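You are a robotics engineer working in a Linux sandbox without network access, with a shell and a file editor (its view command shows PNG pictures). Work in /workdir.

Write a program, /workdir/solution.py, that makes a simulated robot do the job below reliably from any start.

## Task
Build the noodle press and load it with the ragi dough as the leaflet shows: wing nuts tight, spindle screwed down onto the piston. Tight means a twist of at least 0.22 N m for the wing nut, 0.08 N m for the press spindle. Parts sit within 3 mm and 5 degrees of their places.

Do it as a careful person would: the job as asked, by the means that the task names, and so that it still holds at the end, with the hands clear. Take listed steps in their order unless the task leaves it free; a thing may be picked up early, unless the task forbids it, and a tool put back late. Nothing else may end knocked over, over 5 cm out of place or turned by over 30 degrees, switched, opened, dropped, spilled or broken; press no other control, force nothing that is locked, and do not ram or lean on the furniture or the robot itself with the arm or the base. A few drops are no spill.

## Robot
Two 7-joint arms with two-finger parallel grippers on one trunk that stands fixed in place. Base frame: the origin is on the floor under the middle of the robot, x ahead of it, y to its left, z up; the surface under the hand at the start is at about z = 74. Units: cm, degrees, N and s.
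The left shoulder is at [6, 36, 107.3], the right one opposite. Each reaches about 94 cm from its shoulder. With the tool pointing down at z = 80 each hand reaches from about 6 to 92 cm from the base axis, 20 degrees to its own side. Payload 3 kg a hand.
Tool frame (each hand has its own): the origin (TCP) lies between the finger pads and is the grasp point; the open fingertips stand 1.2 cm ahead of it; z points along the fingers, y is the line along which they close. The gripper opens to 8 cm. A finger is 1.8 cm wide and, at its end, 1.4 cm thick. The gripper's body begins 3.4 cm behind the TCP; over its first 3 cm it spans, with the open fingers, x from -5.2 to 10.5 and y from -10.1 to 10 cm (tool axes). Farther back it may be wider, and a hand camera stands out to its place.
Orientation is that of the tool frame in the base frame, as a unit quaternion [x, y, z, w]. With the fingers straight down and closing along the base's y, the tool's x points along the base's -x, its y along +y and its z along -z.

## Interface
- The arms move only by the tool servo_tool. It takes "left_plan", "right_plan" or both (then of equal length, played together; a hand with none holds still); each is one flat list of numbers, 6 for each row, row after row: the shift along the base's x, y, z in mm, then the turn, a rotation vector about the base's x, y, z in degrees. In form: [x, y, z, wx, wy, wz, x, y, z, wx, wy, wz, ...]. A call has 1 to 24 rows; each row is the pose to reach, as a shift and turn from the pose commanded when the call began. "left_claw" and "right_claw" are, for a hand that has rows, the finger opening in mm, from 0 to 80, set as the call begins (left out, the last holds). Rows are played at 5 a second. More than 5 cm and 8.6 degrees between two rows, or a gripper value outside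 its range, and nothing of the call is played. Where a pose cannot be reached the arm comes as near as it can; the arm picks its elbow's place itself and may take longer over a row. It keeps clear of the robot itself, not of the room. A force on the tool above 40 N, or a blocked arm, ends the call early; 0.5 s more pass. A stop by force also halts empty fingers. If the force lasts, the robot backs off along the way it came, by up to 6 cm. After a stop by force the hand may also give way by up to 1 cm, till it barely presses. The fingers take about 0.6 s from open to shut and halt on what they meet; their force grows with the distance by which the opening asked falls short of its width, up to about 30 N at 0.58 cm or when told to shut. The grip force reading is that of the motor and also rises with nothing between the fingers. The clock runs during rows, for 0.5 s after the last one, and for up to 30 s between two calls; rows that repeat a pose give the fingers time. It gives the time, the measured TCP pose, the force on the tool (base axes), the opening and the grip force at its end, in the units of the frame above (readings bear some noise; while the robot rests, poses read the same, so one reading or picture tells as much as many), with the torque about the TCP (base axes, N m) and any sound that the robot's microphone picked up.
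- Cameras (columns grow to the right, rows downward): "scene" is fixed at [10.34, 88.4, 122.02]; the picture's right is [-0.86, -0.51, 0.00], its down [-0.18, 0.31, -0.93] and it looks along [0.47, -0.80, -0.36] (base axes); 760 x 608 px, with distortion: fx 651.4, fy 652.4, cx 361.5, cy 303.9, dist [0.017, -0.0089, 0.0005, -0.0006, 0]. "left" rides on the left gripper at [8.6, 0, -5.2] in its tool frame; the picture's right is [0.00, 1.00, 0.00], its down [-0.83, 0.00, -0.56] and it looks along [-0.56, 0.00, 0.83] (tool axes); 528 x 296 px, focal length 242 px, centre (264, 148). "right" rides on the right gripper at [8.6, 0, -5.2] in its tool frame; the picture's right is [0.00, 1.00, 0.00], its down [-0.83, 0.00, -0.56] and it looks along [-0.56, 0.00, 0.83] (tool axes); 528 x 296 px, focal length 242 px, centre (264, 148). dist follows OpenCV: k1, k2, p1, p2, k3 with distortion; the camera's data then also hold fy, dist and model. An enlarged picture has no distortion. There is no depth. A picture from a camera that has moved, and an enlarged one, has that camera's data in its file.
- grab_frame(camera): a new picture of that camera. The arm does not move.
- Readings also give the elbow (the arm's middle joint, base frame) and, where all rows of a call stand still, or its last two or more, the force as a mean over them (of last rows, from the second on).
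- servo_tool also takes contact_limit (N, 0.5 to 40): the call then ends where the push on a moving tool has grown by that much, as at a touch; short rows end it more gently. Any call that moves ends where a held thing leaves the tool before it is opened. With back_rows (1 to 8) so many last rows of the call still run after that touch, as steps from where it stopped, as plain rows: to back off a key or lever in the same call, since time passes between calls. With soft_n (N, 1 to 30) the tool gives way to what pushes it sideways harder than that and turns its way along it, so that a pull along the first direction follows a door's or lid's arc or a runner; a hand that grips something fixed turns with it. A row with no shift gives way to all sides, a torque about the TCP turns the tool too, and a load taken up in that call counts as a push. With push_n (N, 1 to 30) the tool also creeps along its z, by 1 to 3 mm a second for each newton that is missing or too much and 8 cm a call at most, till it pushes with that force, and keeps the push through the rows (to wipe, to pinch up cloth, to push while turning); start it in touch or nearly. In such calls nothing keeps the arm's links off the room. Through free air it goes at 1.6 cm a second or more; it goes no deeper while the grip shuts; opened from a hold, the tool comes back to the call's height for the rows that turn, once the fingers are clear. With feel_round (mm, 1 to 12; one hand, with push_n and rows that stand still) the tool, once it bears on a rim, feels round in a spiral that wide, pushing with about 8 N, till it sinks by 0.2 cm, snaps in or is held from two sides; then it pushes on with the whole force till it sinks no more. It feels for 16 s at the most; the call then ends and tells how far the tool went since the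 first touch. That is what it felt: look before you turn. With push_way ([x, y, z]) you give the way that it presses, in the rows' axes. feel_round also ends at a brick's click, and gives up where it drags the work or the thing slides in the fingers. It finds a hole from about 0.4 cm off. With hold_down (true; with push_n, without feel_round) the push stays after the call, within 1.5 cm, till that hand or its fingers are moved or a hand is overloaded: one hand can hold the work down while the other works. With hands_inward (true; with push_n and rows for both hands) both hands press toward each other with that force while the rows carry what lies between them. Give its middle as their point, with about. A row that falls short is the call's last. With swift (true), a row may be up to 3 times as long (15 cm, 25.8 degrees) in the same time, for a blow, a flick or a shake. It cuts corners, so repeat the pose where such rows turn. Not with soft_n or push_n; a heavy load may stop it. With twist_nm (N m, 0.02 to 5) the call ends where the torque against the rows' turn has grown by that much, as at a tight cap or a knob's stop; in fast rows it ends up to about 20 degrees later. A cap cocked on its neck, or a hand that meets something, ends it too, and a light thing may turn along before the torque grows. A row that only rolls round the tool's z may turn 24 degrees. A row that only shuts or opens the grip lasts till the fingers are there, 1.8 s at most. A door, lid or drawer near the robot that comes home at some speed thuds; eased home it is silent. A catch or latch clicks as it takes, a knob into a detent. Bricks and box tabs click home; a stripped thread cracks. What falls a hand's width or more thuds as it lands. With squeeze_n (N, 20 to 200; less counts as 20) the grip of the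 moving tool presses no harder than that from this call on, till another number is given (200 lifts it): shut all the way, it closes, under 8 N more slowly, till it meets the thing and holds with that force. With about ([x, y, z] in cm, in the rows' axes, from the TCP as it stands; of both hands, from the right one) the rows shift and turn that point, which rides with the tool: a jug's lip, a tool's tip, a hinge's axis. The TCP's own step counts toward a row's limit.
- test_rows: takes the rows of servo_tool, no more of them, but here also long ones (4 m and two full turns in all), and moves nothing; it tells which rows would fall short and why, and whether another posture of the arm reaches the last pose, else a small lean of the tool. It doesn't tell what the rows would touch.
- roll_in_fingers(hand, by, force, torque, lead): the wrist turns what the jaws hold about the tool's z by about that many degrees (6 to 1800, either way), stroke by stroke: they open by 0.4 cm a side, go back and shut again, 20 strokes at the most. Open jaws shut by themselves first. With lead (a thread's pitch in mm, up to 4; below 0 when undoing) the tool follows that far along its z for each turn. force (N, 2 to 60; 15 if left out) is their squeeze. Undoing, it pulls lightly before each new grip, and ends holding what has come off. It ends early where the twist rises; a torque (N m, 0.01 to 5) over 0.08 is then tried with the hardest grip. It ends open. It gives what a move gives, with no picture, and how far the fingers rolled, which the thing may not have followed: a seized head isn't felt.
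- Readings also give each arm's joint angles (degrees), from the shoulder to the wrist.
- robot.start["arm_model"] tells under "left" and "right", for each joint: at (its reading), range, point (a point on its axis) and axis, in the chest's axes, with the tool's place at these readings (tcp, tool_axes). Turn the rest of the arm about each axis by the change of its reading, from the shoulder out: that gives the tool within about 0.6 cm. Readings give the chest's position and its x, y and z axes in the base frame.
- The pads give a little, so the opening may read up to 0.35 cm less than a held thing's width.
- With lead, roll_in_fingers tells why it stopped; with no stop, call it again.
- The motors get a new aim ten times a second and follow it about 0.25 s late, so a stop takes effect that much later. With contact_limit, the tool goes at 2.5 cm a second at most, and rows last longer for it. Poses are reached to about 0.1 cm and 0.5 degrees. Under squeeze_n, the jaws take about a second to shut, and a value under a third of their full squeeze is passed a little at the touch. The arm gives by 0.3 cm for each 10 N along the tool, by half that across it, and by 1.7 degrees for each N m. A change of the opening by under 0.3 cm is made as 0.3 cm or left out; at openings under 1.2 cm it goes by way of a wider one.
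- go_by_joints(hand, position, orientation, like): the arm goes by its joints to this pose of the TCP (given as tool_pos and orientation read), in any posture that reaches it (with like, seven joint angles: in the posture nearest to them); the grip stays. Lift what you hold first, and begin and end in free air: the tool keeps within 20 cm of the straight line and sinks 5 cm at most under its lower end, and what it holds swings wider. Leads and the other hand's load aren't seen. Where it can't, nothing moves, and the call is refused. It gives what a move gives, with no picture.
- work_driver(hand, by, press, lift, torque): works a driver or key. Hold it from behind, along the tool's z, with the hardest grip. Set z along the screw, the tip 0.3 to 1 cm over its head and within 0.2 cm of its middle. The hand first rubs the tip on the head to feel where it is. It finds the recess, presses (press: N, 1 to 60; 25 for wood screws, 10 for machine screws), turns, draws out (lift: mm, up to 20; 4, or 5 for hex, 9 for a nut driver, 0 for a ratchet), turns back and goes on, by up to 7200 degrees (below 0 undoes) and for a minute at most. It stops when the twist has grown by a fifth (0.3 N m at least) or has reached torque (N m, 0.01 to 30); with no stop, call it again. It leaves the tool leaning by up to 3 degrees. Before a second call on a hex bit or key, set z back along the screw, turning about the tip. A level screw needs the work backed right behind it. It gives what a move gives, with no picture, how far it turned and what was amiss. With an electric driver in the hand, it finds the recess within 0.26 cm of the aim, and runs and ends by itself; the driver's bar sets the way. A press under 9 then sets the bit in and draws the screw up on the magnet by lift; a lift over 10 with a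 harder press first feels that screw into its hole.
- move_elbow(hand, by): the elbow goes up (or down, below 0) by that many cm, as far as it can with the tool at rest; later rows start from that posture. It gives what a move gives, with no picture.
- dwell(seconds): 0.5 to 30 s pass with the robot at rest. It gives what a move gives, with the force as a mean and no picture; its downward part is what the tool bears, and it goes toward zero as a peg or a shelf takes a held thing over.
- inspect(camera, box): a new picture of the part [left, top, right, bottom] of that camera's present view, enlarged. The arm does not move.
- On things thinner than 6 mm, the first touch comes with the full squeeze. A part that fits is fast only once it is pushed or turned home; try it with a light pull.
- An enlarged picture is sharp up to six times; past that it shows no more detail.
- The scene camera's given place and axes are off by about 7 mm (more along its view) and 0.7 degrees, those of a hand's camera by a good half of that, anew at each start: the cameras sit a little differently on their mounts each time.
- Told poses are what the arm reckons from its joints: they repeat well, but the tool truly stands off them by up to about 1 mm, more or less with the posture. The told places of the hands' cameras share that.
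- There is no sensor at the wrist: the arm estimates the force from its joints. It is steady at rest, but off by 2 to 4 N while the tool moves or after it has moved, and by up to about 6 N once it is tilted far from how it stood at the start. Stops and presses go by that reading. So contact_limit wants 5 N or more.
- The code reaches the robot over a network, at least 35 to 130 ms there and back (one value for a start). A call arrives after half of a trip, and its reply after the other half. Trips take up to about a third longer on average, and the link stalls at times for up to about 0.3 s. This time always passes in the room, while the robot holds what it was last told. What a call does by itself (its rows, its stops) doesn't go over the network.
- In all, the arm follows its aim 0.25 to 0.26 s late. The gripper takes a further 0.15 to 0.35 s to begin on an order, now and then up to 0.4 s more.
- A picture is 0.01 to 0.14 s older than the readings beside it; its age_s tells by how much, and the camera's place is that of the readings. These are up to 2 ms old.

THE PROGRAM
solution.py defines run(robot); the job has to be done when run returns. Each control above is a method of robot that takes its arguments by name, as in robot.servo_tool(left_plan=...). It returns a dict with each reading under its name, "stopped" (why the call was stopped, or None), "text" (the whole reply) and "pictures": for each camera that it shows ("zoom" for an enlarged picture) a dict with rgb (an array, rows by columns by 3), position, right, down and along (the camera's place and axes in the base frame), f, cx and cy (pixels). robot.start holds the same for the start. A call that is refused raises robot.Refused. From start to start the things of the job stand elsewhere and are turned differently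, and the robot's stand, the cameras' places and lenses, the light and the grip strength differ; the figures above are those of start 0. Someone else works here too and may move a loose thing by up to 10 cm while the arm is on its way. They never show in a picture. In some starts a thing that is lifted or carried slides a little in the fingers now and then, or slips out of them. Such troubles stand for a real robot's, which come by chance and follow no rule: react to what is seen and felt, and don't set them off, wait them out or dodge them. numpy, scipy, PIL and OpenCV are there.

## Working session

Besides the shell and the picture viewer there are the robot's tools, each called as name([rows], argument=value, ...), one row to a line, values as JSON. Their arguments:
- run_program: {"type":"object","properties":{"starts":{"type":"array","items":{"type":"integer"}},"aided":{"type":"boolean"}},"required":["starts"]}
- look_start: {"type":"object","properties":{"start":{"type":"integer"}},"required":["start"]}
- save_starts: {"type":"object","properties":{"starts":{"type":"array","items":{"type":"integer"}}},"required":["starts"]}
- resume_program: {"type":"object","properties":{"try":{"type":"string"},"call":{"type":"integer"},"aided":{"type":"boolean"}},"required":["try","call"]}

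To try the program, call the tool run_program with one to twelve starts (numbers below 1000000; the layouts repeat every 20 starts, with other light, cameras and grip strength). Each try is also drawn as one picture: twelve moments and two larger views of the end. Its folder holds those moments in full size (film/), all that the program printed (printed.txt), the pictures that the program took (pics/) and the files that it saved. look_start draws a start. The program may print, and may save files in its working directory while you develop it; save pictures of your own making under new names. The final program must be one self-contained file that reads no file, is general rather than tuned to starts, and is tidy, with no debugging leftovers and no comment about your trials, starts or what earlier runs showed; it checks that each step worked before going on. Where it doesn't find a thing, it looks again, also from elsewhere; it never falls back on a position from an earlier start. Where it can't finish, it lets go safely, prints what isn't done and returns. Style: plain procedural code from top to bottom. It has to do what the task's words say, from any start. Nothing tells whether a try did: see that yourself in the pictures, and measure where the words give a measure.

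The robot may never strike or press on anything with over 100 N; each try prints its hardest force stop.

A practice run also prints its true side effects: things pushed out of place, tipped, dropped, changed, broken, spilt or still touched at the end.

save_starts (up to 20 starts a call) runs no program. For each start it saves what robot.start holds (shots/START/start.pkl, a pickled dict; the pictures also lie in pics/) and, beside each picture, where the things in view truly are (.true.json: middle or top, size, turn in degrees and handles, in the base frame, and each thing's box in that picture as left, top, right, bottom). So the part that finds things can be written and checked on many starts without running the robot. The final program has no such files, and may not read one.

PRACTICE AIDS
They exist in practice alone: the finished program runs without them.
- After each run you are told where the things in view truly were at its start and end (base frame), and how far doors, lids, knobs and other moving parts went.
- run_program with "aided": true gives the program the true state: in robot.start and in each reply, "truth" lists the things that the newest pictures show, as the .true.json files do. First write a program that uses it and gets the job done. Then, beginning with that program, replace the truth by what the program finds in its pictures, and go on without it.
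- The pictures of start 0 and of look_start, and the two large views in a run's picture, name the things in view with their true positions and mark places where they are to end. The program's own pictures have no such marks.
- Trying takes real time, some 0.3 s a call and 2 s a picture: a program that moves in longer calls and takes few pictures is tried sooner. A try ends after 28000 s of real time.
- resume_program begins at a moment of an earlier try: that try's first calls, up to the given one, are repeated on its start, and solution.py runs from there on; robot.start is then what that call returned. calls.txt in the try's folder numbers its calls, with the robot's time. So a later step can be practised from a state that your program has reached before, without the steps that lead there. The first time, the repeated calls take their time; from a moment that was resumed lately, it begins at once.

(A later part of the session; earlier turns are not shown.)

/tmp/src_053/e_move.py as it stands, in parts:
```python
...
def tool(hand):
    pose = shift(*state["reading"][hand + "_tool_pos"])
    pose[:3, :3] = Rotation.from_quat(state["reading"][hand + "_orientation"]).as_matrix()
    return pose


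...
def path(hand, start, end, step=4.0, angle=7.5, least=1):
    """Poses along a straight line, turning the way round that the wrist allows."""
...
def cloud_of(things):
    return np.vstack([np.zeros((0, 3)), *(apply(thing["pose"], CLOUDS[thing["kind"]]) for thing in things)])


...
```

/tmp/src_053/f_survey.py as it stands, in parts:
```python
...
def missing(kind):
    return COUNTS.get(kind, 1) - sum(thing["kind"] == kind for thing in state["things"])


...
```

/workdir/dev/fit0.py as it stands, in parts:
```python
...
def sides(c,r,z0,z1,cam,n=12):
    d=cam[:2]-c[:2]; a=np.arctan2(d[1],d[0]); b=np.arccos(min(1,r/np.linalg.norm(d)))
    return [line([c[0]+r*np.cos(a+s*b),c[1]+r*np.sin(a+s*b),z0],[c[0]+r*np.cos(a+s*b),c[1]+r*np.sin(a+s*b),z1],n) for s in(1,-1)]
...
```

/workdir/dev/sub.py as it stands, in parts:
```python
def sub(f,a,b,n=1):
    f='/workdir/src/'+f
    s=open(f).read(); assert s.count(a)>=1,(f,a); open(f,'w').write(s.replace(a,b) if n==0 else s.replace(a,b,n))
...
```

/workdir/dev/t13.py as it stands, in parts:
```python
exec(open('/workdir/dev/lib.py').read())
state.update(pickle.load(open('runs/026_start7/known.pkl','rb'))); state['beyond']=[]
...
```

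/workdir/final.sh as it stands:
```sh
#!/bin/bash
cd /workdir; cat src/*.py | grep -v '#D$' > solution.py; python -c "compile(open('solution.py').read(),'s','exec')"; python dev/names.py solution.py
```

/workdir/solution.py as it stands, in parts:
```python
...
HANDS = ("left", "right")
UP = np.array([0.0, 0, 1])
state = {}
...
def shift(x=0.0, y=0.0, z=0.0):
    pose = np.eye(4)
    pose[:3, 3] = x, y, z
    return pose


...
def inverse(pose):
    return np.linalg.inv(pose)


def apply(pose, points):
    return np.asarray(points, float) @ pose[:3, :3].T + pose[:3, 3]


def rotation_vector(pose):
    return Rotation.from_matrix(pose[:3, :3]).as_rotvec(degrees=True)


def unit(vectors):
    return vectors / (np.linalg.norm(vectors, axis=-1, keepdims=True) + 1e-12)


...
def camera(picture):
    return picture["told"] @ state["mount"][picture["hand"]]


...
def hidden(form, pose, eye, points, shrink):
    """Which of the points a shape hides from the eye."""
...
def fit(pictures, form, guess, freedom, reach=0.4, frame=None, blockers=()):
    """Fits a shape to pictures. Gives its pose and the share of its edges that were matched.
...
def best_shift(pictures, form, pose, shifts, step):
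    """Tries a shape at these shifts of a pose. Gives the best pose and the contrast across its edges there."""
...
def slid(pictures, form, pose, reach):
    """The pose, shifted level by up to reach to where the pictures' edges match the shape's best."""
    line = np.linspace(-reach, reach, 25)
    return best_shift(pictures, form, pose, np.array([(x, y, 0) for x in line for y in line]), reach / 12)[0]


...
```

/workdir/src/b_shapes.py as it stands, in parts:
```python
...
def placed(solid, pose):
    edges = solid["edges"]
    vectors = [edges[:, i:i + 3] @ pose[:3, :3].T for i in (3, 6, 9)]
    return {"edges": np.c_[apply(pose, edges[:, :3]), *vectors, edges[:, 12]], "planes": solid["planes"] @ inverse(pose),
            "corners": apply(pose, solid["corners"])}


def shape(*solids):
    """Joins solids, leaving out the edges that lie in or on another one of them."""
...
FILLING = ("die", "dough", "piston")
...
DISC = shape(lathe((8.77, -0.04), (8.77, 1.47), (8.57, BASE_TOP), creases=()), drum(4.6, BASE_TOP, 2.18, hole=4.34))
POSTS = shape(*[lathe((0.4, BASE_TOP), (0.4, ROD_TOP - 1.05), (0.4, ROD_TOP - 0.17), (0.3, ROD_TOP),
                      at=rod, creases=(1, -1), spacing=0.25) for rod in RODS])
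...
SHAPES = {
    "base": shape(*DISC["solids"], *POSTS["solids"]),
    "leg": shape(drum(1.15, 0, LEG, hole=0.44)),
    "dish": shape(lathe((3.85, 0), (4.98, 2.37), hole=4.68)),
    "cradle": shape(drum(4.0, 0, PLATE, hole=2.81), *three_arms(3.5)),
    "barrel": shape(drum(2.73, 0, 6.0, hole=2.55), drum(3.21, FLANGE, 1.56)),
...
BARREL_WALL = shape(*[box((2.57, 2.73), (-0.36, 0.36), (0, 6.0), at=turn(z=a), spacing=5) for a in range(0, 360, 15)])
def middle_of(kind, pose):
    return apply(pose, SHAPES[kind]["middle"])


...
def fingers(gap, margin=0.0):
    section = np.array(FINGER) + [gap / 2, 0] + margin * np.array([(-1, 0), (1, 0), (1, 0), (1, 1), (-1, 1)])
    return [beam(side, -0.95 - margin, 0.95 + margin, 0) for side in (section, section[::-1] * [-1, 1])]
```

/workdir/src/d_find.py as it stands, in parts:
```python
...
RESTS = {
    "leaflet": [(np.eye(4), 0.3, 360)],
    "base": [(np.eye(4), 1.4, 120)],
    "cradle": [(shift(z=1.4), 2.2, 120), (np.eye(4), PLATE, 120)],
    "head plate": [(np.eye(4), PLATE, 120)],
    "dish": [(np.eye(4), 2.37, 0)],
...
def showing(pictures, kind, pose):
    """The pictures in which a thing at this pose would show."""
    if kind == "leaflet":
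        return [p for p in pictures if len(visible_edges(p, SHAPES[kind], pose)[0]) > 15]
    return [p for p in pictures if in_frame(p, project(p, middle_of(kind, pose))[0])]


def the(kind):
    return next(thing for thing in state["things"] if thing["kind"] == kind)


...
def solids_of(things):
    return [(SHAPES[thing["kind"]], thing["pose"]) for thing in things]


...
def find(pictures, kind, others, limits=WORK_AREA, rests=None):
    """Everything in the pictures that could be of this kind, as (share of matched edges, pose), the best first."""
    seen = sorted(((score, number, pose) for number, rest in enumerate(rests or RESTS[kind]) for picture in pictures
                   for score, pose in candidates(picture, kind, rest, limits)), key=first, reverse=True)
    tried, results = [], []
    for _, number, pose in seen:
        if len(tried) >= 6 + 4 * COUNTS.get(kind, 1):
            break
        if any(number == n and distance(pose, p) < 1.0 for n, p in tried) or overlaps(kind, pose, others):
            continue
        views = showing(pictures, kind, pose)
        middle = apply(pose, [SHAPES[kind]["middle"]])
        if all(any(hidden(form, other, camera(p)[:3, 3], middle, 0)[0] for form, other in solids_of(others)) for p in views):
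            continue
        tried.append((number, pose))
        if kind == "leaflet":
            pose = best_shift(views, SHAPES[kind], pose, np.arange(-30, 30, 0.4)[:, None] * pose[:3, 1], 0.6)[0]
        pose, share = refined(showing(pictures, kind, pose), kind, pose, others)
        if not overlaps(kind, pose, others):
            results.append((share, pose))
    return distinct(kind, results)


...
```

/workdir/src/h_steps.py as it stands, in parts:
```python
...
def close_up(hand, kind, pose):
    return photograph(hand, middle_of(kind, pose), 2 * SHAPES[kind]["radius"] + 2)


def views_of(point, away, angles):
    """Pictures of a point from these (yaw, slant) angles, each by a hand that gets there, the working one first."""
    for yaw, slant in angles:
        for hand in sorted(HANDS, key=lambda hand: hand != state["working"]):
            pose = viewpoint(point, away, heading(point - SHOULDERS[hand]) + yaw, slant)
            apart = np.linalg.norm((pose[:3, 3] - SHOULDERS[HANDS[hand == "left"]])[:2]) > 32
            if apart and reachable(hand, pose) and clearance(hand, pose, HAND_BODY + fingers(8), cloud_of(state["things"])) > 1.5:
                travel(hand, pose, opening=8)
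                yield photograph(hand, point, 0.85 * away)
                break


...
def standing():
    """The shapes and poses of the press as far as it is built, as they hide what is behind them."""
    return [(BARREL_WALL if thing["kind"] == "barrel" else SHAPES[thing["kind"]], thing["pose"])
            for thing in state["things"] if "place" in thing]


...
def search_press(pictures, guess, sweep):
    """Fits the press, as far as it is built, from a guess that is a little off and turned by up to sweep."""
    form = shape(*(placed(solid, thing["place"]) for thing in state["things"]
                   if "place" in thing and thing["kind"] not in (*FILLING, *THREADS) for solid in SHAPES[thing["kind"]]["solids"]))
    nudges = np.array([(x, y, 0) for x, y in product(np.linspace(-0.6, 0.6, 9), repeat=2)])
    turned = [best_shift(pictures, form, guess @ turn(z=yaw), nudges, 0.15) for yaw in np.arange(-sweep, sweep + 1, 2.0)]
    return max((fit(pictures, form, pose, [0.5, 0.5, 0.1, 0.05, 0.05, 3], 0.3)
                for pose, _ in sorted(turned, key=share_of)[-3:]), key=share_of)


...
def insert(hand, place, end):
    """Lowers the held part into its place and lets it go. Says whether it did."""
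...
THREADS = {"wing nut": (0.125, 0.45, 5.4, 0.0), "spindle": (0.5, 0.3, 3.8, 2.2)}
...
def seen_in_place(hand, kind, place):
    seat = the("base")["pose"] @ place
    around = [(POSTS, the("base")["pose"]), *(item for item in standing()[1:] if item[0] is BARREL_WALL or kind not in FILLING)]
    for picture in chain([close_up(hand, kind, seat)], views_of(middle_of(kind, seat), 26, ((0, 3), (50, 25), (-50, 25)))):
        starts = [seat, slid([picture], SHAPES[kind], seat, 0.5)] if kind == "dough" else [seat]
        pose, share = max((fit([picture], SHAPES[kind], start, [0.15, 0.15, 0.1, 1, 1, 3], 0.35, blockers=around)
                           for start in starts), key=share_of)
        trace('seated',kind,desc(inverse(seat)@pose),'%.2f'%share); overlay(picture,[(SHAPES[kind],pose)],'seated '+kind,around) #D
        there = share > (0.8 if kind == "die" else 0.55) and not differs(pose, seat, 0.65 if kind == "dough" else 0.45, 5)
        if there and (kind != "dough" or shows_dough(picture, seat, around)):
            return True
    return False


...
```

```bash
cd /workdir && awk 'length>122 {print FILENAME":"FNR": "length": "$0}' src/*.py | grep -v '#D$'
```

```text
src/b_shapes.py:31: 125:         edges.append(np.c_[apply(at, starts[which] + (ends - starts)[which] * parts), *vectors, np.full(len(which), crease)])
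src/d_find.py:198: 125:         if all(any(hidden(form, other, camera(p)[:3, 3], middle, 0)[0] for form, other in solids_of(others)) for p in views):
src/d_find.py:228: 138:             pose = max((best_shift(pictures, form, pivot @ tilt @ inverse(pivot) @ pose, shifts, 0.2) for tilt in tilts), key=share_of)[0]
src/e_move.py:187: 126:     poses = [shift(*(place - pose[:3, 3])) @ pose for place, pose in zip(np.c_[*along, [state["table"]] * len(poses)], poses)]
src/e_move.py:256: 137:         elbow = shoulder + along * unit(line) + np.sqrt(max(0, 32.7 ** 2 - along ** 2)) * unit(np.cross(line, np.cross([0, 0, 1], line)))
src/f_survey.py:25: 123:     return max((fit([picture], SHAPES["base"], pose, [1, 1, 1, 0.5, 0.5, 5], reach) for reach in (0.3, 0.7)), key=share_of)
src/f_survey.py:58: 126:         for share, pose in find(pictures, kind, state["things"], rests=RESTS[kind][:None if thorough else 1])[:missing(kind)]:
src/g_grip.py:113: 125:     """Places on the table, the best first: roomy, far from its edge, near the thing and in easy reach of the press's arm."""
src/h_steps.py:13: 130:             if apart and reachable(hand, pose) and clearance(hand, pose, HAND_BODY + fingers(8), cloud_of(state["things"])) > 1.5:
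src/h_steps.py:124: 127:         thing["pose"] = shift(*middle_of(thing["kind"], tool(hand) @ state["grip"])[:2] - thing["pose"][:2, 3]) @ thing["pose"]
src/h_steps.py:216: 127:     return min((pose @ inverse(grip) for pose in poses), key=lambda pose: np.linalg.norm(rotation_vector(inverse(end) @ pose)))
src/h_steps.py:341: 131:                    if "place" in thing and thing["kind"] not in (*FILLING, *THREADS) for solid in SHAPES[thing["kind"]]["solids"]))
src/h_steps.py:373: 127:         rough = fit(pictures, DISC, slid(pictures, DISC, slid(pictures, DISC, known, 12), 1.5), [1, 1, 0.1, 0.1, 0.1, 0.01])[0]
src/h_steps.py:398: 133:         part, _ = fit([picture], SHAPES[kind], part, [0.3, 0.3, 0.3, 1, 1, 1], 0.25, blockers=[(BARREL_WALL, the("barrel")["pose"])])
src/h_steps.py:531: 128:     around = [(POSTS, the("base")["pose"]), *(item for item in standing()[1:] if item[0] is BARREL_WALL or kind not in FILLING)]
src/h_steps.py:532: 123:     for picture in chain([close_up(hand, kind, seat)], views_of(middle_of(kind, seat), 26, ((0, 3), (50, 25), (-50, 25)))):
```

```bash
cd /workdir && python - <<'EOF'
import sys
sys.path.insert(0,'/workdir/dev')
from sub import *
sub('b_shapes.py','''        edges.append(np.c_[apply(at, starts[which] + (ends - starts)[which] * parts), *vectors, np.full(len(which), crease)])
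''','''        points = apply(at, starts[which] + (ends - starts)[which] * parts)
        edges.append(np.c_[points, *vectors, np.full(len(which), crease)])
''')
sub('d_find.py','''        views = showing(pictures, kind, pose)
        middle = apply(pose, [SHAPES[kind]["middle"]])
        if all(any(hidden(form, other, camera(p)[:3, 3], middle, 0)[0] for form, other in solids_of(others)) for p in views):
''','''        views = showing(pictures, kind, pose)
        middle, eyes = apply(pose, [SHAPES[kind]["middle"]]), [camera(view)[:3, 3] for view in views]
        if all(any(hidden(form, other, eye, middle, 0)[0] for form, other in solids_of(others)) for eye in eyes):
''')
sub('d_find.py','''            pose = max((best_shift(pictures, form, pivot @ tilt @ inverse(pivot) @ pose, shifts, 0.2) for tilt in tilts), key=share_of)[0]
''','''            tilted = [pivot @ tilt @ inverse(pivot) @ pose for tilt in tilts]
            pose = max((best_shift(pictures, form, start, shifts, 0.2) for start in tilted), key=share_of)[0]
''')
sub('e_move.py','''    poses = [shift(*(place - pose[:3, 3])) @ pose for place, pose in zip(np.c_[*along, [state["table"]] * len(poses)], poses)]
''','''    places = np.c_[*along, [state["table"]] * len(poses)]
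    poses = [shift(*(place - pose[:3, 3])) @ pose for place, pose in zip(places, poses)]
''')
sub('e_move.py','''        elbow = shoulder + along * unit(line) + np.sqrt(max(0, 32.7 ** 2 - along ** 2)) * unit(np.cross(line, np.cross([0, 0, 1], line)))
''','''        above = np.sqrt(max(0, 32.7 ** 2 - along ** 2))
        elbow = shoulder + along * unit(line) + above * unit(np.cross(line, np.cross(UP, line)))
''')
sub('f_survey.py','''    return max((fit([picture], SHAPES["base"], pose, [1, 1, 1, 0.5, 0.5, 5], reach) for reach in (0.3, 0.7)), key=share_of)
''','''    fits = [fit([picture], SHAPES["base"], pose, [1, 1, 1, 0.5, 0.5, 5], reach) for reach in (0.3, 0.7)]
    return max(fits, key=share_of)
''')
sub('f_survey.py','''        for share, pose in find(pictures, kind, state["things"], rests=RESTS[kind][:None if thorough else 1])[:missing(kind)]:
''','''        rests = RESTS[kind] if thorough else RESTS[kind][:1]
        for share, pose in find(pictures, kind, state["things"], rests=rests)[:missing(kind)]:
''')
sub('g_grip.py','''the best first: roomy, far from its edge, near the thing and in easy reach of the press's arm."""''','''the best first: roomy, far from its edge, near the thing and in easy reach."""''')
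sub('h_steps.py','''    for yaw, slant in angles:
        for hand in sorted(HANDS, key=lambda hand: hand != state["working"]):''','''    cloud = cloud_of(state["things"])
    for yaw, slant in angles:
        for hand in sorted(HANDS, key=lambda hand: hand != state["working"]):''')
sub('h_steps.py','''HAND_BODY + fingers(8), cloud_of(state["things"])) > 1.5:''','''HAND_BODY + fingers(8), cloud) > 1.5:''')
sub('h_steps.py','''        thing["pose"] = shift(*middle_of(thing["kind"], tool(hand) @ state["grip"])[:2] - thing["pose"][:2, 3]) @ thing["pose"]
''','''        lost_at = middle_of(thing["kind"], tool(hand) @ state["grip"])
        thing["pose"] = shift(*lost_at[:2] - thing["pose"][:2, 3]) @ thing["pose"]
''')
sub('h_steps.py','''    return min((pose @ inverse(grip) for pose in poses), key=lambda pose: np.linalg.norm(rotation_vector(inverse(end) @ pose)))
''','''    ends = [pose @ inverse(grip) for pose in poses]
    return min(ends, key=lambda pose: np.linalg.norm(rotation_vector(inverse(end) @ pose)))
''')
sub('h_steps.py','''    form = shape(*(placed(solid, thing["place"]) for thing in state["things"]
                   if "place" in thing and thing["kind"] not in (*FILLING, *THREADS) for solid in SHAPES[thing["kind"]]["solids"]))
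''','''    built = [thing for thing in state["things"] if "place" in thing and thing["kind"] not in (*FILLING, *THREADS)]
    form = shape(*(placed(solid, thing["place"]) for thing in built for solid in SHAPES[thing["kind"]]["solids"]))
''')
sub('h_steps.py','''        rough = fit(pictures, DISC, slid(pictures, DISC, slid(pictures, DISC, known, 12), 1.5), [1, 1, 0.1, 0.1, 0.1, 0.01])[0]
''','''        rough = slid(pictures, DISC, slid(pictures, DISC, known, 12), 1.5)
        rough = fit(pictures, DISC, rough, [1, 1, 0.1, 0.1, 0.1, 0.01])[0]
''')
sub('h_steps.py','''        part, _ = fit([picture], SHAPES[kind], part, [0.3, 0.3, 0.3, 1, 1, 1], 0.25, blockers=[(BARREL_WALL, the("barrel")["pose"])])
''','''        part, _ = fit([picture], SHAPES[kind], part, [0.3, 0.3, 0.3, 1, 1, 1], 0.25,
                      blockers=[(BARREL_WALL, the("barrel")["pose"])])
''')
sub('h_steps.py','''    seat = the("base")["pose"] @ place
    around = [(POSTS, the("base")["pose"]), *(item for item in standing()[1:] if item[0] is BARREL_WALL or kind not in FILLING)]
    for picture in chain([close_up(hand, kind, seat)], views_of(middle_of(kind, seat), 26, ((0, 3), (50, 25), (-50, 25)))):
''','''    """Whether a part of this kind shows in its place, from where the hand is or from a few other sides."""
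    base = the("base")["pose"]
    seat = base @ place
    around = [(POSTS, base), *(item for item in standing()[1:] if item[0] is BARREL_WALL or kind not in FILLING)]
    more = views_of(middle_of(kind, seat), 26, ((0, 3), (50, 25), (-50, 25)))
    for picture in chain([close_up(hand, kind, seat)], more):
''')
EOF
./final.sh; awk 'length>122' solution.py | wc -l; cp solution.py /tmp/final_1.py; rm -rf /tmp/src_056; cp -r src /tmp/src_056
```

```text
unused ['WING', 'filled', 'run']
0
```

run_program(starts=[100,101,102,103,104,105,106,107,108,109])

```text
start 100: the program ran to its end; ended at 1558 s after 1026 calls; force stops 0; side effects: none; picture: runs/056_start100/film.png
truly, at the start (base frame, cm): press base middle [61.5, 4.5, 82.0], turned -84.0 degrees; steel noodle dish middle [54.8, 21.5, 75.2], turned -91.0 degrees; barrel cradle middle [71.0, 23.2, 75.8], turned -90.0 degrees; head plate middle [83.1, 43.0, 75.0], turned -24.0 degrees; press barrel middle [46.3, -35.7, 77.0], turned 74.0 degrees; noodle die middle [57.8, -36.4, 74.6], turned 49.0 degrees; ragi dough middle [50.9, -19.5, 75.9], turned -99.0 degrees; brass piston middle [60.9, -17.4, 75.6], turned -152.0 degrees; black press leg middle [77.7, -21.4, 76.7], turned 113.0 degrees; steel press sleeve middle [75.3, 12.3, 77.1], turned 64.0 degrees; black press leg middle [42.7, -24.5, 76.7], turned 101.0 degrees; steel press sleeve middle [47.0, -2.2, 77.1], turned 84.0 degrees; black press leg middle [78.0, -39.9, 76.7], turned 31.0 degrees; steel press sleeve middle [61.2, -25.6, 77.1], turned 66.0 degrees; wing nut middle [76.9, -28.3, 74.9], turned 93.0 degrees; wing nut middle [47.0, 3.8, 74.9], turned -50.0 degrees
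truly, at the end (base frame, cm): press base middle [61.5, 4.5, 82.0], turned -85.0 degrees; steel noodle dish middle [61.6, 4.5, 77.0], turned -146.0 degrees; barrel cradle middle [60.8, 3.0, 81.7], turned 155.0 degrees; head plate middle [63.2, 4.6, 89.3], turned -85.0 degrees; press barrel middle [61.4, 4.6, 83.9], turned 140.0 degrees; brass piston middle [61.5, 4.6, 86.1], turned -162.0 degrees; black press leg middle [58.7, -1.7, 78.5], turned 140.0 degrees; steel press sleeve middle [57.5, 10.1, 85.2], turned 36.0 degrees; black press leg middle [57.6, 10.1, 78.5], turned 135.0 degrees; steel press sleeve middle [58.7, -1.7, 85.2], turned 81.0 degrees; black press leg middle [68.3, 5.2, 78.5], turned 63.0 degrees; steel press sleeve middle [68.3, 5.2, 85.2], turned 86.0 degrees; wing nut middle [68.3, 5.2, 90.1], turned -47.0 degrees; wing nut middle [58.7, -1.7, 90.2], turned 141.0 degrees; wing nut middle [57.6, 10.1, 90.1], turned -38.0 degrees; press spindle middle [61.6, 4.5, 92.3], turned 136.0 degrees
The press is built and loaded.

start 101: the program ran to its end; ended at 1578 s after 1047 calls; force stops 0; side effects: none; picture: runs/056_start101/film.png
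truly, at the start (base frame, cm): press base middle [58.3, 9.5, 82.0], turned -90.0 degrees; steel noodle dish middle [39.7, 9.7, 75.2], turned 136.0 degrees; barrel cradle middle [68.1, 28.3, 75.8], turned -99.0 degrees; head plate middle [79.6, 46.1, 75.0], turned 2.0 degrees; press barrel middle [67.4, -18.2, 77.0], turned -121.0 degrees; noodle die middle [56.3, -32.2, 74.6], turned -39.0 degrees; ragi dough middle [43.3, -10.4, 75.9], turned -70.0 degrees; brass piston middle [42.2, -24.3, 75.6], turned -169.0 degrees; black press leg middle [37.1, -0.3, 76.7], turned 18.0 degrees; steel press sleeve middle [74.8, -11.3, 77.1], turned -157.0 degrees; black press leg middle [63.9, -25.6, 76.7], turned -169.0 degrees; steel press sleeve middle [58.5, -13.3, 77.1], turned -2.0 degrees; black press leg middle [67.9, -10.3, 76.7], turned 82.0 degrees; steel press sleeve middle [70.2, 8.4, 77.1], turned 103.0 degrees; wing nut middle [47.2, 25.8, 74.9], turned -103.0 degrees; wing nut middle [75.6, -20.2, 74.9], turned -21.0 degrees
truly, at the end (base frame, cm): press base middle [58.3, 9.7, 82.0], turned -91.0 degrees; steel noodle dish middle [58.2, 9.5, 77.0], turned 167.0 degrees; barrel cradle middle [59.9, 9.6, 81.7], turned -91.0 degrees; head plate middle [57.5, 11.2, 89.3], turned 29.0 degrees; press barrel middle [58.2, 9.6, 83.9], turned -79.0 degrees; brass piston middle [58.3, 9.6, 86.1], turned -141.0 degrees; black press leg middle [54.8, 3.8, 78.5], turned 30.0 degrees; steel press sleeve middle [55.0, 15.5, 85.2], turned -136.0 degrees; black press leg middle [65.1, 9.6, 78.5], turned -136.0 degrees; steel press sleeve middle [65.1, 9.6, 85.2], turned 21.0 degrees; black press leg middle [54.9, 15.6, 78.5], turned 84.0 degrees; steel press sleeve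 middle [54.9, 3.8, 85.2], turned 113.0 degrees; wing nut middle [54.8, 3.8, 90.1], turned 147.0 degrees; wing nut middle [65.1, 9.6, 90.1], turned 163.0 degrees; wing nut middle [54.9, 15.6, 90.2], turned -7.0 degrees; press spindle middle [58.3, 9.7, 92.1], turned 48.0 degrees
The press is built and loaded.

start 102: the program ran to its end; ended at 1561 s after 1060 calls; force stops 0; side effects: none; picture: runs/056_start102/film.png
truly, at the start (base frame, cm): press base middle [52.3, 19.8, 82.0], turned -90.0 degrees; steel noodle dish middle [32.3, 31.4, 75.2], turned 77.0 degrees; barrel cradle middle [56.8, 39.6, 75.8], turned -76.0 degrees; head plate middle [61.9, 59.7, 75.0], turned -46.0 degrees; press barrel middle [72.2, -12.5, 77.0], turned 3.0 degrees; noodle die middle [55.3, 2.3, 74.6], turned 144.0 degrees; ragi dough middle [31.4, 7.3, 75.9], turned -82.0 degrees; brass piston middle [44.5, 1.1, 75.6], turned -48.0 degrees; black press leg middle [56.5, -13.3, 76.7], turned -85.0 degrees; steel press sleeve middle [32.2, 22.1, 77.1], turned -171.0 degrees; black press leg middle [58.5, -4.1, 76.7], turned -168.0 degrees; steel press sleeve middle [37.1, -10.8, 77.1], turned -25.0 degrees; black press leg middle [49.7, -16.3, 76.7], turned -94.0 degrees; steel press sleeve middle [40.3, -6.3, 77.1], turned 86.0 degrees; wing nut middle [44.4, 33.7, 74.9], turned 49.0 degrees; wing nut middle [42.1, -15.9, 74.9], turned 41.0 degrees
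truly, at the end (base frame, cm): press base middle [52.3, 19.9, 82.0], turned -90.0 degrees; steel noodle dish middle [52.3, 19.8, 77.0], turned -39.0 degrees; barrel cradle middle [54.0, 19.9, 81.7], turned -91.0 degrees; head plate middle [54.0, 19.9, 89.3], turned -91.0 degrees; press barrel middle [52.3, 19.9, 83.9], turned 32.0 degrees; brass piston middle [52.4, 19.8, 86.1], turned -3.0 degrees; black press leg middle [49.0, 25.9, 78.5], turned -53.0 degrees; steel press sleeve middle [48.8, 14.1, 85.2], turned -176.0 degrees; black press leg middle [48.9, 14.0, 78.5], turned -161.0 degrees; steel press sleeve middle [59.1, 19.8, 85.2], turned 42.0 degrees; black press leg middle [59.1, 19.8, 78.5], turned -66.0 degrees; steel press sleeve middle [49.0, 25.9, 85.2], turned 120.0 degrees; wing nut middle [48.9, 14.0, 90.1], turned -18.0 degrees; wing nut middle [59.1, 19.8, 90.1], turned 176.0 degrees; wing nut middle [49.0, 25.8, 90.1], turned -179.0 degrees; press spindle middle [52.3, 19.9, 92.1], turned 56.0 degrees
The press is built and loaded.

start 103: the program ran to its end; ended at 1816 s after 1164 calls; force stops 0; side effects: none; picture: runs/056_start103/film.png
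truly, at the start (base frame, cm): press base middle [46.2, 8.8, 82.0], turned -89.0 degrees; steel noodle dish middle [39.7, 24.8, 75.2], turned 8.0 degrees; barrel cradle middle [56.0, 31.5, 75.8], turned -80.0 degrees; head plate middle [68.0, 50.1, 75.0], turned 26.0 degrees; press barrel middle [34.8, -20.7, 77.0], turned -18.0 degrees; noodle die middle [43.3, -8.6, 74.6], turned -71.0 degrees; ragi dough middle [33.5, -10.0, 75.9], turned -90.0 degrees; brass piston middle [68.0, -25.6, 75.6], turned -158.0 degrees; black press leg middle [61.3, -6.8, 76.7], turned -98.0 degrees; steel press sleeve middle [27.3, 1.5, 77.1], turned -88.0 degrees; black press leg middle [68.0, -12.8, 76.7], turned 173.0 degrees; steel press sleeve middle [42.3, -27.8, 77.1], turned 29.0 degrees; black press leg middle [31.6, 1.9, 76.7], turned -22.0 degrees; steel press sleeve middle [55.6, -7.6, 77.1], turned -71.0 degrees; wing nut middle [63.8, 3.9, 74.9], turned -67.0 degrees; wing nut middle [33.4, -2.6, 74.9], turned -10.0 degrees
truly, at the end (base frame, cm): press base middle [46.2, 8.9, 82.0], turned -89.0 degrees; steel noodle dish middle [46.0, 8.8, 77.0], turned 22.0 degrees; barrel cradle middle [47.9, 9.0, 81.7], turned -89.0 degrees; head plate middle [45.3, 10.3, 89.3], turned 31.0 degrees; press barrel middle [46.2, 8.9, 83.9], turned 10.0 degrees; brass piston middle [46.3, 9.0, 86.1], turned -126.0 degrees; black press leg middle [42.6, 14.6, 78.5], turned -95.0 degrees; steel press sleeve middle [42.9, 2.9, 85.2], turned -76.0 degrees; black press leg middle [52.9, 9.0, 78.5], turned -161.0 degrees; steel press sleeve middle [53.0, 9.0, 85.2], turned 65.0 degrees; black press leg middle [42.9, 2.9, 78.5], turned -9.0 degrees; steel press sleeve middle [42.6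, 14.7, 85.2], turned -62.0 degrees; wing nut middle [42.6, 14.7, 90.1], turned 159.0 degrees; wing nut middle [42.9, 2.9, 90.1], turned -29.0 degrees; wing nut middle [52.9, 9.0, 90.2], turned -14.0 degrees; press spindle middle [46.2, 8.9, 92.1], turned 41.0 degrees
The press is built and loaded.

start 104: the program ran to its end; ended at 1907 s after 1262 calls; force stops 0; side effects: none; picture: runs/056_start104/film.png
truly, at the start (base frame, cm): press base middle [48.0, 25.0, 82.0], turned -90.0 degrees; steel noodle dish middle [31.1, 40.6, 75.2], turned 25.0 degrees; barrel cradle middle [54.7, 43.6, 75.8], turned -84.0 degrees; head plate middle [58.4, 61.8, 75.0], turned -173.0 degrees; press barrel middle [58.3, -0.7, 77.0], turned -36.0 degrees; noodle die middle [29.7, -4.9, 74.6], turned -76.0 degrees; ragi dough middle [31.7, 6.5, 75.9], turned -91.0 degrees; brass piston middle [32.2, 24.2, 75.6], turned 50.0 degrees; black press leg middle [51.3, -17.0, 76.7], turned -45.0 degrees; steel press sleeve middle [48.3, 3.3, 77.1], turned -16.0 degrees; black press leg middle [43.2, -2.1, 76.7], turned 57.0 degrees; steel press sleeve middle [40.5, 8.4, 77.1], turned -57.0 degrees; black press leg middle [55.9, -12.5, 76.7], turned -178.0 degrees; steel press sleeve middle [37.3, -16.4, 77.1], turned 48.0 degrees; wing nut middle [52.1, 10.9, 74.9], turned -21.0 degrees; wing nut middle [49.1, -4.7, 74.9], turned -67.0 degrees
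truly, at the end (base frame, cm): press base middle [47.9, 25.0, 82.0], turned -89.0 degrees; steel noodle dish middle [48.0, 25.0, 77.0], turned -4.0 degrees; barrel cradle middle [47.0, 26.5, 81.7], turned 31.0 degrees; head plate middle [47.0, 23.6, 89.3], turned 151.0 degrees; press barrel middle [48.0, 25.1, 83.9], turned -3.0 degrees; brass piston middle [48.0, 25.0, 86.1], turned 64.0 degrees; black press leg middle [54.8, 25.2, 78.5], turned 27.0 degrees; steel press sleeve middle [44.4, 30.8, 85.2], turned 7.0 degrees; black press leg middle [44.7, 19.0, 78.5], turned 68.0 degrees; steel press sleeve middle [44.7, 19.1, 85.2], turned -49.0 degrees; black press leg middle [44.4, 30.8, 78.5], turned -126.0 degrees; steel press sleeve middle [54.8, 25.2, 85.2], turned 94.0 degrees; wing nut middle [44.7, 19.1, 90.1], turned -22.0 degrees; wing nut middle [44.4, 30.8, 90.1], turned -178.0 degrees; wing nut middle [54.7, 25.2, 90.2], turned -177.0 degrees; press spindle middle [47.9, 25.1, 92.1], turned -119.0 degrees
The press is built and loaded.

start 105: the program ran to its end; ended at 974 s after 686 calls; force stops 0; side effects: none; picture: runs/056_start105/film.png
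truly, at the start (base frame, cm): press base middle [47.2, 9.7, 82.0], turned -91.0 degrees; steel noodle dish middle [30.8, 12.7, 75.2], turned -167.0 degrees; barrel cradle middle [52.6, 30.0, 75.8], turned -79.0 degrees; head plate middle [57.3, 52.4, 75.0], turned 55.0 degrees; press barrel middle [53.6, -28.6, 77.0], turned 9.0 degrees; noodle die middle [32.3, -0.3, 74.6], turned -22.0 degrees; ragi dough middle [38.6, -15.2, 75.9], turned -63.0 degrees; brass piston middle [44.0, -28.0, 75.6], turned 72.0 degrees; black press leg middle [57.0, -17.2, 76.7], turned 172.0 degrees; steel press sleeve middle [61.0, 10.0, 77.1], turned 44.0 degrees; black press leg middle [64.6, -24.9, 76.7], turned 165.0 degrees; steel press sleeve middle [60.5, -3.9, 77.1], turned 126.0 degrees; black press leg middle [58.1, -12.3, 76.7], turned -70.0 degrees; steel press sleeve middle [53.8, -4.9, 77.1], turned 145.0 degrees; wing nut middle [30.1, -27.6, 74.9], turned 66.0 degrees; wing nut middle [60.9, 15.6, 74.9], turned -113.0 degrees
truly, at the end (base frame, cm): press base middle [47.2, 9.7, 82.0], turned -91.0 degrees; steel noodle dish middle [47.3, 9.7, 77.0], turned -154.0 degrees; barrel cradle middle [48.9, 9.7, 81.7], turned -91.0 degrees; head plate middle [46.4, 11.1, 89.5], turned 29.0 degrees; press barrel middle [47.1, 9.8, 83.9], turned 67.0 degrees; brass piston middle [47.1, 9.8, 86.1], turned 98.0 degrees; black press leg middle [43.9, 15.6, 78.5], turned -179.0 degrees; steel press sleeve middle [43.9, 15.7, 85.2], turned 45.0 degrees; black press leg middle [54.0, 9.6, 78.5], turned -165.0 degrees; steel press sleeve middle [54.0, 9.6, 85.2], turned 148.0 degrees; black press leg middle [43.7, 3.8, 78.5], turned -58.0 degrees; steel press sleeve middle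 [43.8, 3.8, 85.2], turned 131.0 degrees; wing nut middle [54.0, 9.6, 90.7], turned -121.0 degrees; wing nut middle [60.9, 15.6, 74.9], turned -113.0 degrees; press spindle middle [37.7, 38.9, 79.0], turned -53.0 degrees; spindle block middle [37.7, 38.9, 76.0], turned -88.0 degrees
Not done: wing nut, wing nut, wing nut, spindle

start 106: the program ran to its end; ended at 1651 s after 1032 calls; force stops 0; side effects: none; picture: runs/056_start106/film.png
truly, at the start (base frame, cm): press base middle [46.5, 19.6, 82.0], turned -90.0 degrees; steel noodle dish middle [35.2, 35.6, 75.2], turned -86.0 degrees; barrel cradle middle [52.3, 43.5, 75.8], turned -82.0 degrees; head plate middle [49.9, 64.7, 75.0], turned 69.0 degrees; press barrel middle [46.3, 1.0, 77.0], turned 97.0 degrees; noodle die middle [57.8, -3.0, 74.6], turned -134.0 degrees; ragi dough middle [32.5, 3.0, 75.9], turned -96.0 degrees; brass piston middle [73.7, -1.5, 75.6], turned 6.0 degrees; black press leg middle [47.5, -8.5, 76.7], turned 54.0 degrees; steel press sleeve middle [51.6, 32.9, 77.1], turned 8.0 degrees; black press leg middle [64.2, 9.2, 76.7], turned 175.0 degrees; steel press sleeve middle [30.9, -14.9, 77.1], turned 100.0 degrees; black press leg middle [29.4, -7.8, 76.7], turned -158.0 degrees; steel press sleeve middle [63.5, 4.3, 77.1], turned -37.0 degrees; wing nut middle [50.9, -21.8, 74.9], turned 174.0 degrees; wing nut middle [39.9, -9.3, 74.9], turned -133.0 degrees
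truly, at the end (base frame, cm): press base middle [46.5, 19.6, 82.0], turned -90.0 degrees; steel noodle dish middle [46.5, 19.6, 77.0], turned -132.0 degrees; barrel cradle middle [48.2, 19.6, 81.7], turned -90.0 degrees; head plate middle [45.7, 21.1, 89.3], turned 30.0 degrees; press barrel middle [46.4, 19.7, 83.9], turned 111.0 degrees; brass piston middle [46.3, 19.7, 86.1], turned -29.0 degrees; black press leg middle [43.2, 25.5, 78.5], turned 92.0 degrees; steel press sleeve middle [43.1, 13.8, 85.2], turned 66.0 degrees; black press leg middle [43.1, 13.8, 78.5], turned 107.0 degrees; steel press sleeve middle [53.3, 19.6, 85.2], turned 147.0 degrees; black press leg middle [53.3, 19.6, 78.5], turned -117.0 degrees; steel press sleeve middle [43.2, 25.5, 85.2], turned -20.0 degrees; wing nut middle [53.3, 19.6, 90.2], turned 109.0 degrees; wing nut middle [43.2, 25.6, 90.1], turned 177.0 degrees; wing nut middle [43.1, 13.8, 90.2], turned -17.0 degrees; press spindle middle [46.6, 19.7, 92.1], turned 54.0 degrees
The press is built and loaded.

start 107: the program ran to its end; ended at 1594 s after 1080 calls; force stops 0; side effects: none; picture: runs/056_start107/film.png
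truly, at the start (base frame, cm): press base middle [65.6, 15.7, 82.0], turned -91.0 degrees; steel noodle dish middle [47.3, 29.6, 75.2], turned 160.0 degrees; barrel cradle middle [72.5, 33.6, 75.8], turned -89.0 degrees; head plate middle [80.0, 53.3, 75.0], turned -100.0 degrees; press barrel middle [72.1, -12.6, 77.0], turned -139.0 degrees; noodle die middle [52.1, -22.8, 74.6], turned 100.0 degrees; ragi dough middle [49.8, -2.7, 75.9], turned -77.0 degrees; brass piston middle [69.8, -0.5, 75.6], turned -20.0 degrees; black press leg middle [43.2, 6.9, 76.7], turned -44.0 degrees; steel press sleeve middle [79.3, 13.8, 77.1], turned 37.0 degrees; black press leg middle [61.8, -24.6, 76.7], turned -165.0 degrees; steel press sleeve middle [78.9, -21.9, 77.1], turned -62.0 degrees; black press leg middle [61.6, -3.4, 76.7], turned 56.0 degrees; steel press sleeve middle [79.7, 3.2, 77.1], turned -42.0 degrees; wing nut middle [51.7, 18.8, 74.9], turned 47.0 degrees; wing nut middle [58.8, -10.2, 74.9], turned 175.0 degrees
truly, at the end (base frame, cm): press base middle [65.6, 15.7, 82.0], turned -91.0 degrees; steel noodle dish middle [65.6, 15.6, 77.0], turned 141.0 degrees; barrel cradle middle [67.3, 15.7, 81.7], turned -91.0 degrees; head plate middle [67.3, 15.7, 89.3], turned -91.0 degrees; press barrel middle [65.7, 15.7, 83.9], turned 0.0 degrees; brass piston middle [65.7, 15.7, 86.1], turned -8.0 degrees; black press leg middle [72.4, 15.5, 78.5], turned -24.0 degrees; steel press sleeve middle [72.4, 15.5, 85.2], turned -10.0 degrees; black press leg middle [62.1, 9.8, 78.5], turned -135.0 degrees; steel press sleeve middle [62.3, 21.6, 85.2], turned -22.0 degrees; black press leg middle [62.3, 21.7, 78.5], turned 71.0 degrees; steel press sleeve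 middle [62.1, 9.9, 85.2], turned -28.0 degrees; wing nut middle [62.1, 9.8, 90.1], turned 156.0 degrees; wing nut middle [72.4, 15.5, 90.2], turned -176.0 degrees; wing nut middle [62.3, 21.6, 90.1], turned -1.0 degrees; press spindle middle [65.6, 15.7, 92.1], turned -124.0 degrees
The press is built and loaded.

start 108: the program ran to its end; ended at 1628 s after 1093 calls; force stops 0; side effects: none; picture: runs/056_start108/film.png
truly, at the start (base frame, cm): press base middle [67.3, 14.2, 82.0], turned 179.0 degrees; steel noodle dish middle [47.9, 31.2, 75.2], turned 93.0 degrees; barrel cradle middle [69.0, 38.0, 75.8], turned -78.0 degrees; head plate middle [55.0, 61.5, 75.0], turned 12.0 degrees; press barrel middle [80.2, -24.1, 77.0], turned 164.0 degrees; noodle die middle [74.4, -6.0, 74.6], turned -141.0 degrees; ragi dough middle [48.5, -5.0, 75.9], turned -90.0 degrees; brass piston middle [43.8, 6.0, 75.6], turned -26.0 degrees; black press leg middle [50.8, -24.2, 76.7], turned -115.0 degrees; steel press sleeve middle [51.7, 15.3, 77.1], turned 112.0 degrees; black press leg middle [83.2, -11.2, 76.7], turned 99.0 degrees; steel press sleeve middle [64.7, -17.5, 77.1], turned 64.0 degrees; black press leg middle [49.0, -15.0, 76.7], turned -119.0 degrees; steel press sleeve middle [63.1, -3.0, 77.1], turned -50.0 degrees; wing nut middle [60.8, -11.1, 74.9], turned 17.0 degrees; wing nut middle [46.2, 13.7, 74.9], turned -60.0 degrees
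truly, at the end (base frame, cm): press base middle [67.3, 14.3, 82.0], turned 179.0 degrees; steel noodle dish middle [67.4, 14.3, 77.0], turned 64.0 degrees; barrel cradle middle [68.8, 15.1, 81.7], turned -62.0 degrees; head plate middle [68.7, 15.1, 89.3], turned -61.0 degrees; press barrel middle [67.3, 14.3, 83.9], turned -155.0 degrees; brass piston middle [67.4, 14.3, 86.1], turned -29.0 degrees; steel press sleeve middle [67.0, 7.4, 85.2], turned 127.0 degrees; black press leg middle [67.0, 7.5, 78.5], turned 112.0 degrees; steel press sleeve middle [61.4, 17.8, 85.2], turned 97.0 degrees; black press leg middle [61.5, 17.8, 78.5], turned -89.0 degrees; steel press sleeve middle [73.2, 17.4, 85.2], turned -13.0 degrees; wing nut middle [61.5, 17.8, 90.1], turned 178.0 degrees; wing nut middle [67.1, 7.5, 90.2], turned 170.0 degrees; wing nut middle [73.2, 17.5, 90.2], turned 179.0 degrees; press spindle middle [67.2, 14.3, 92.1], turned 55.0 degrees
The press is built and loaded.

start 109: the program ran to its end; ended at 1651 s after 1110 calls; force stops 0; side effects: none; picture: runs/056_start109/film.png
truly, at the start (base frame, cm): press base middle [46.1, 7.4, 82.0], turned -100.0 degrees; steel noodle dish middle [32.5, 26.5, 75.2], turned 148.0 degrees; barrel cradle middle [52.2, 27.0, 75.8], turned -86.0 degrees; head plate middle [52.5, 56.3, 75.0], turned 72.0 degrees; press barrel middle [44.7, -8.8, 77.0], turned -169.0 degrees; noodle die middle [39.0, -23.9, 74.6], turned 137.0 degrees; ragi dough middle [33.4, -8.8, 75.9], turned -91.0 degrees; brass piston middle [31.2, -19.0, 75.6], turned 73.0 degrees; black press leg middle [56.3, -13.3, 76.7], turned -149.0 degrees; steel press sleeve middle [64.5, 20.2, 77.1], turned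 -117.0 degrees; black press leg middle [52.8, -31.1, 76.7], turned 127.0 degrees; steel press sleeve middle [48.7, -36.2, 77.1], turned -6.0 degrees; black press leg middle [63.9, -5.0, 76.7], turned -107.0 degrees; steel press sleeve middle [59.1, 5.0, 77.1], turned -21.0 degrees; wing nut middle [29.5, -30.1, 74.9], turned -91.0 degrees; wing nut middle [48.9, -21.9, 74.9], turned -72.0 degrees
truly, at the end (base frame, cm): press base middle [46.1, 7.4, 82.0], turned -101.0 degrees; steel noodle dish middle [46.2, 7.5, 77.0], turned 58.0 degrees; barrel cradle middle [47.8, 7.2, 81.7], turned -100.0 degrees; head plate middle [45.6, 9.1, 89.3], turned 19.0 degrees; press barrel middle [46.1, 7.5, 83.9], turned -167.0 degrees; brass piston middle [46.0, 7.4, 86.1], turned 91.0 degrees; black press leg middle [43.9, 13.8, 78.5], turned -131.0 degrees; steel press sleeve middle [43.9, 13.8, 85.2], turned -129.0 degrees; black press leg middle [52.8, 6.1, 78.5], turned 141.0 degrees; steel press sleeve middle [52.8, 6.2, 85.2], turned 30.0 degrees; wing nut middle [52.8, 6.2, 90.1], turned 153.0 degrees; wing nut middle [43.9, 13.8, 90.2], turned 168.0 degrees; wing nut middle [41.7, 2.3, 90.1], turned -33.0 degrees; press spindle middle [46.2, 7.5, 92.1], turned 40.0 degrees; spindle block middle [47.3, 41.6, 76.0], turned -94.0 degrees
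The press is built and loaded.
```

```bash
cd /workdir && ls runs/056_start105 runs/056_start105/film; ls runs/056_start105/pics | tail -22 | tr '\n' ' '; tail -62 runs/056_start105/calls.txt | awk '{printf "%s:%s:%s ", $1,$2,substr($4,1,5)}'; echo; tail -75 runs/056_start100/calls.txt | awk '{printf "%s:%s:%s ", $1,$2,substr($4,1,5)}'; echo;  tail -50 runs/056_start101/calls.txt | awk '{printf "%s:%s:%s ", $1,$2,substr($4,1,5)}'
```

```text
runs/056_start105:
calls.txt
film
film.png
pics
printed.txt
solution.py

runs/056_start105/film:
00_0s.png
01_35s.png
02_71s.png
03_93s.png
04_139s.png
05_230s.png
06_324s.png
07_447s.png
08_618s.png
09_727s.png
10_849s.png
11_974s.png
680_zoom.json 680_zoom.png 683_zoom.json 683_zoom.png 685_zoom.json 685_zoom.png 689_zoom.json 689_zoom.png 700_zoom.json 700_zoom.png 702_zoom.json 702_zoom.png 705_zoom.json 705_zoom.png 707_zoom.json 707_zoom.png 710_zoom.json 710_zoom.png 711_left.json 711_left.png 712_zoom.json 712_zoom.png 623:882.8:servo 624:882.9:inspe 625:885.6:servo 626:885.7:inspe 627:887.7:servo 628:889.8:servo 629:889.9:inspe 630:891.1:servo 631:891.2:inspe 632:894.9:servo 633:895.8:servo 634:895.9:inspe 635:897.7:servo 636:900.0:servo 637:901.6:servo 638:902.8:servo 639:905.2:servo 640:908.2:go_by 641:908.3:test_ 642:908.4:test_ 643:911.4:servo 644:912.4:servo 645:912.4:inspe 646:915.1:servo 647:915.2:inspe 648:917.2:servo 649:918.8:servo 650:918.9:inspe 651:920.1:servo 652:920.2:inspe 653:925.2:servo 654:926.2:servo 655:926.3:inspe 656:926.4:grab_ 657:926.5:inspe 658:927.6:servo 659:929.7:servo 660:931.3:servo 661:932.2:servo 662:935.8:servo 663:939.4:servo 664:941.2:servo 665:942.2:servo 666:943.8:servo 667:944.5:servo 668:946.7:servo 669:947.7:servo 670:949.5:servo 671:952.1:servo 672:953.7:servo 673:954.5:servo 674:956.6:servo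 675:957.6:servo 676:959.4:servo 677:962.9:servo 678:964.0:dwell 679:965.0:dwell 680:966.1:dwell 681:967.7:servo 682:969.1:servo 683:970.7:servo 684:973.8:go_by 
952:1434.7:test_ 953:1434.8:test_ 954:1437.5:servo 955:1438.5:servo 956:1438.5:inspe 957:1441.3:servo 958:1441.4:inspe 959:1443.5:servo 960:1445.1:servo 961:1445.4:inspe 962:1446.7:servo 963:1446.8:inspe 964:1451.9:servo 965:1452.9:servo 966:1453.9:servo 967:1454.0:inspe 968:1454.2:grab_ 969:1454.3:inspe 970:1455.5:servo 971:1457.8:servo 972:1459.0:servo 973:1460.0:servo 974:1463.6:servo 975:1467.3:servo 976:1469.1:servo 977:1470.1:servo 978:1471.7:servo 979:1472.5:servo 980:1474.7:servo 981:1475.7:servo 982:1477.3:servo 983:1480.1:servo 984:1481.7:servo 985:1482.5:servo 986:1484.7:servo 987:1485.8:servo 988:1487.3:servo 989:1490.3:servo 990:1492.2:servo 991:1493.0:servo 992:1495.2:servo 993:1496.2:servo 994:1497.8:servo 995:1500.8:servo 996:1502.4:servo 997:1503.3:servo 998:1505.8:servo 999:1506.8:servo 1000:1508.4:servo 1001:1511.8:servo 1002:1513.4:servo 1003:1514.2:servo 1004:1516.4:servo 1005:1517.4:servo 1006:1519.0:servo 1007:1523.8:servo 1008:1525.2:servo 1009:1526.0:servo 1010:1528.2:servo 1011:1529.2:servo 1012:1531.0:servo 1013:1535.8:servo 1014:1537.9:servo 1015:1538.7:servo 1016:1541.0:servo 1017:1542.0:servo 1018:1543.6:servo 1019:1546.6:servo 1020:1547.8:dwell 1021:1548.8:dwell 1022:1550.0:dwell 1023:1551.6:servo 1024:1553.0:servo 1025:1554.4:servo 1026:1557.5:go_by 
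998:1492.1:servo 999:1494.1:servo 1000:1494.9:servo 1001:1497.2:servo 1002:1498.2:servo 1003:1499.7:servo 1004:1502.6:servo 1005:1504.4:servo 1006:1505.2:servo 1007:1507.3:servo 1008:1508.3:servo 1009:1509.9:servo 1010:1513.0:servo 1011:1514.6:servo 1012:1515.4:servo 1013:1517.6:servo 1014:1518.5:servo 1015:1520.1:servo 1016:1523.1:servo 1017:1524.7:servo 1018:1525.4:servo 1019:1527.7:servo 1020:1528.7:servo 1021:1530.2:servo 1022:1533.2:servo 1023:1534.8:servo 1024:1535.7:servo 1025:1537.9:servo 1026:1538.9:servo 1027:1540.5:servo 1028:1543.4:servo 1029:1545.0:servo 1030:1545.8:servo 1031:1548.0:servo 1032:1548.9:servo 1033:1550.7:servo 1034:1555.3:servo 1035:1557.3:servo 1036:1558.1:servo 1037:1560.2:servo 1038:1561.2:servo 1039:1562.8:servo 1040:1567.4:servo 1041:1568.5:dwell 1042:1569.6:dwell 1043:1570.7:dwell 1044:1572.2:servo 1045:1573.6:servo 1046:1575.0:servo 1047:1577.6:go_by 
```

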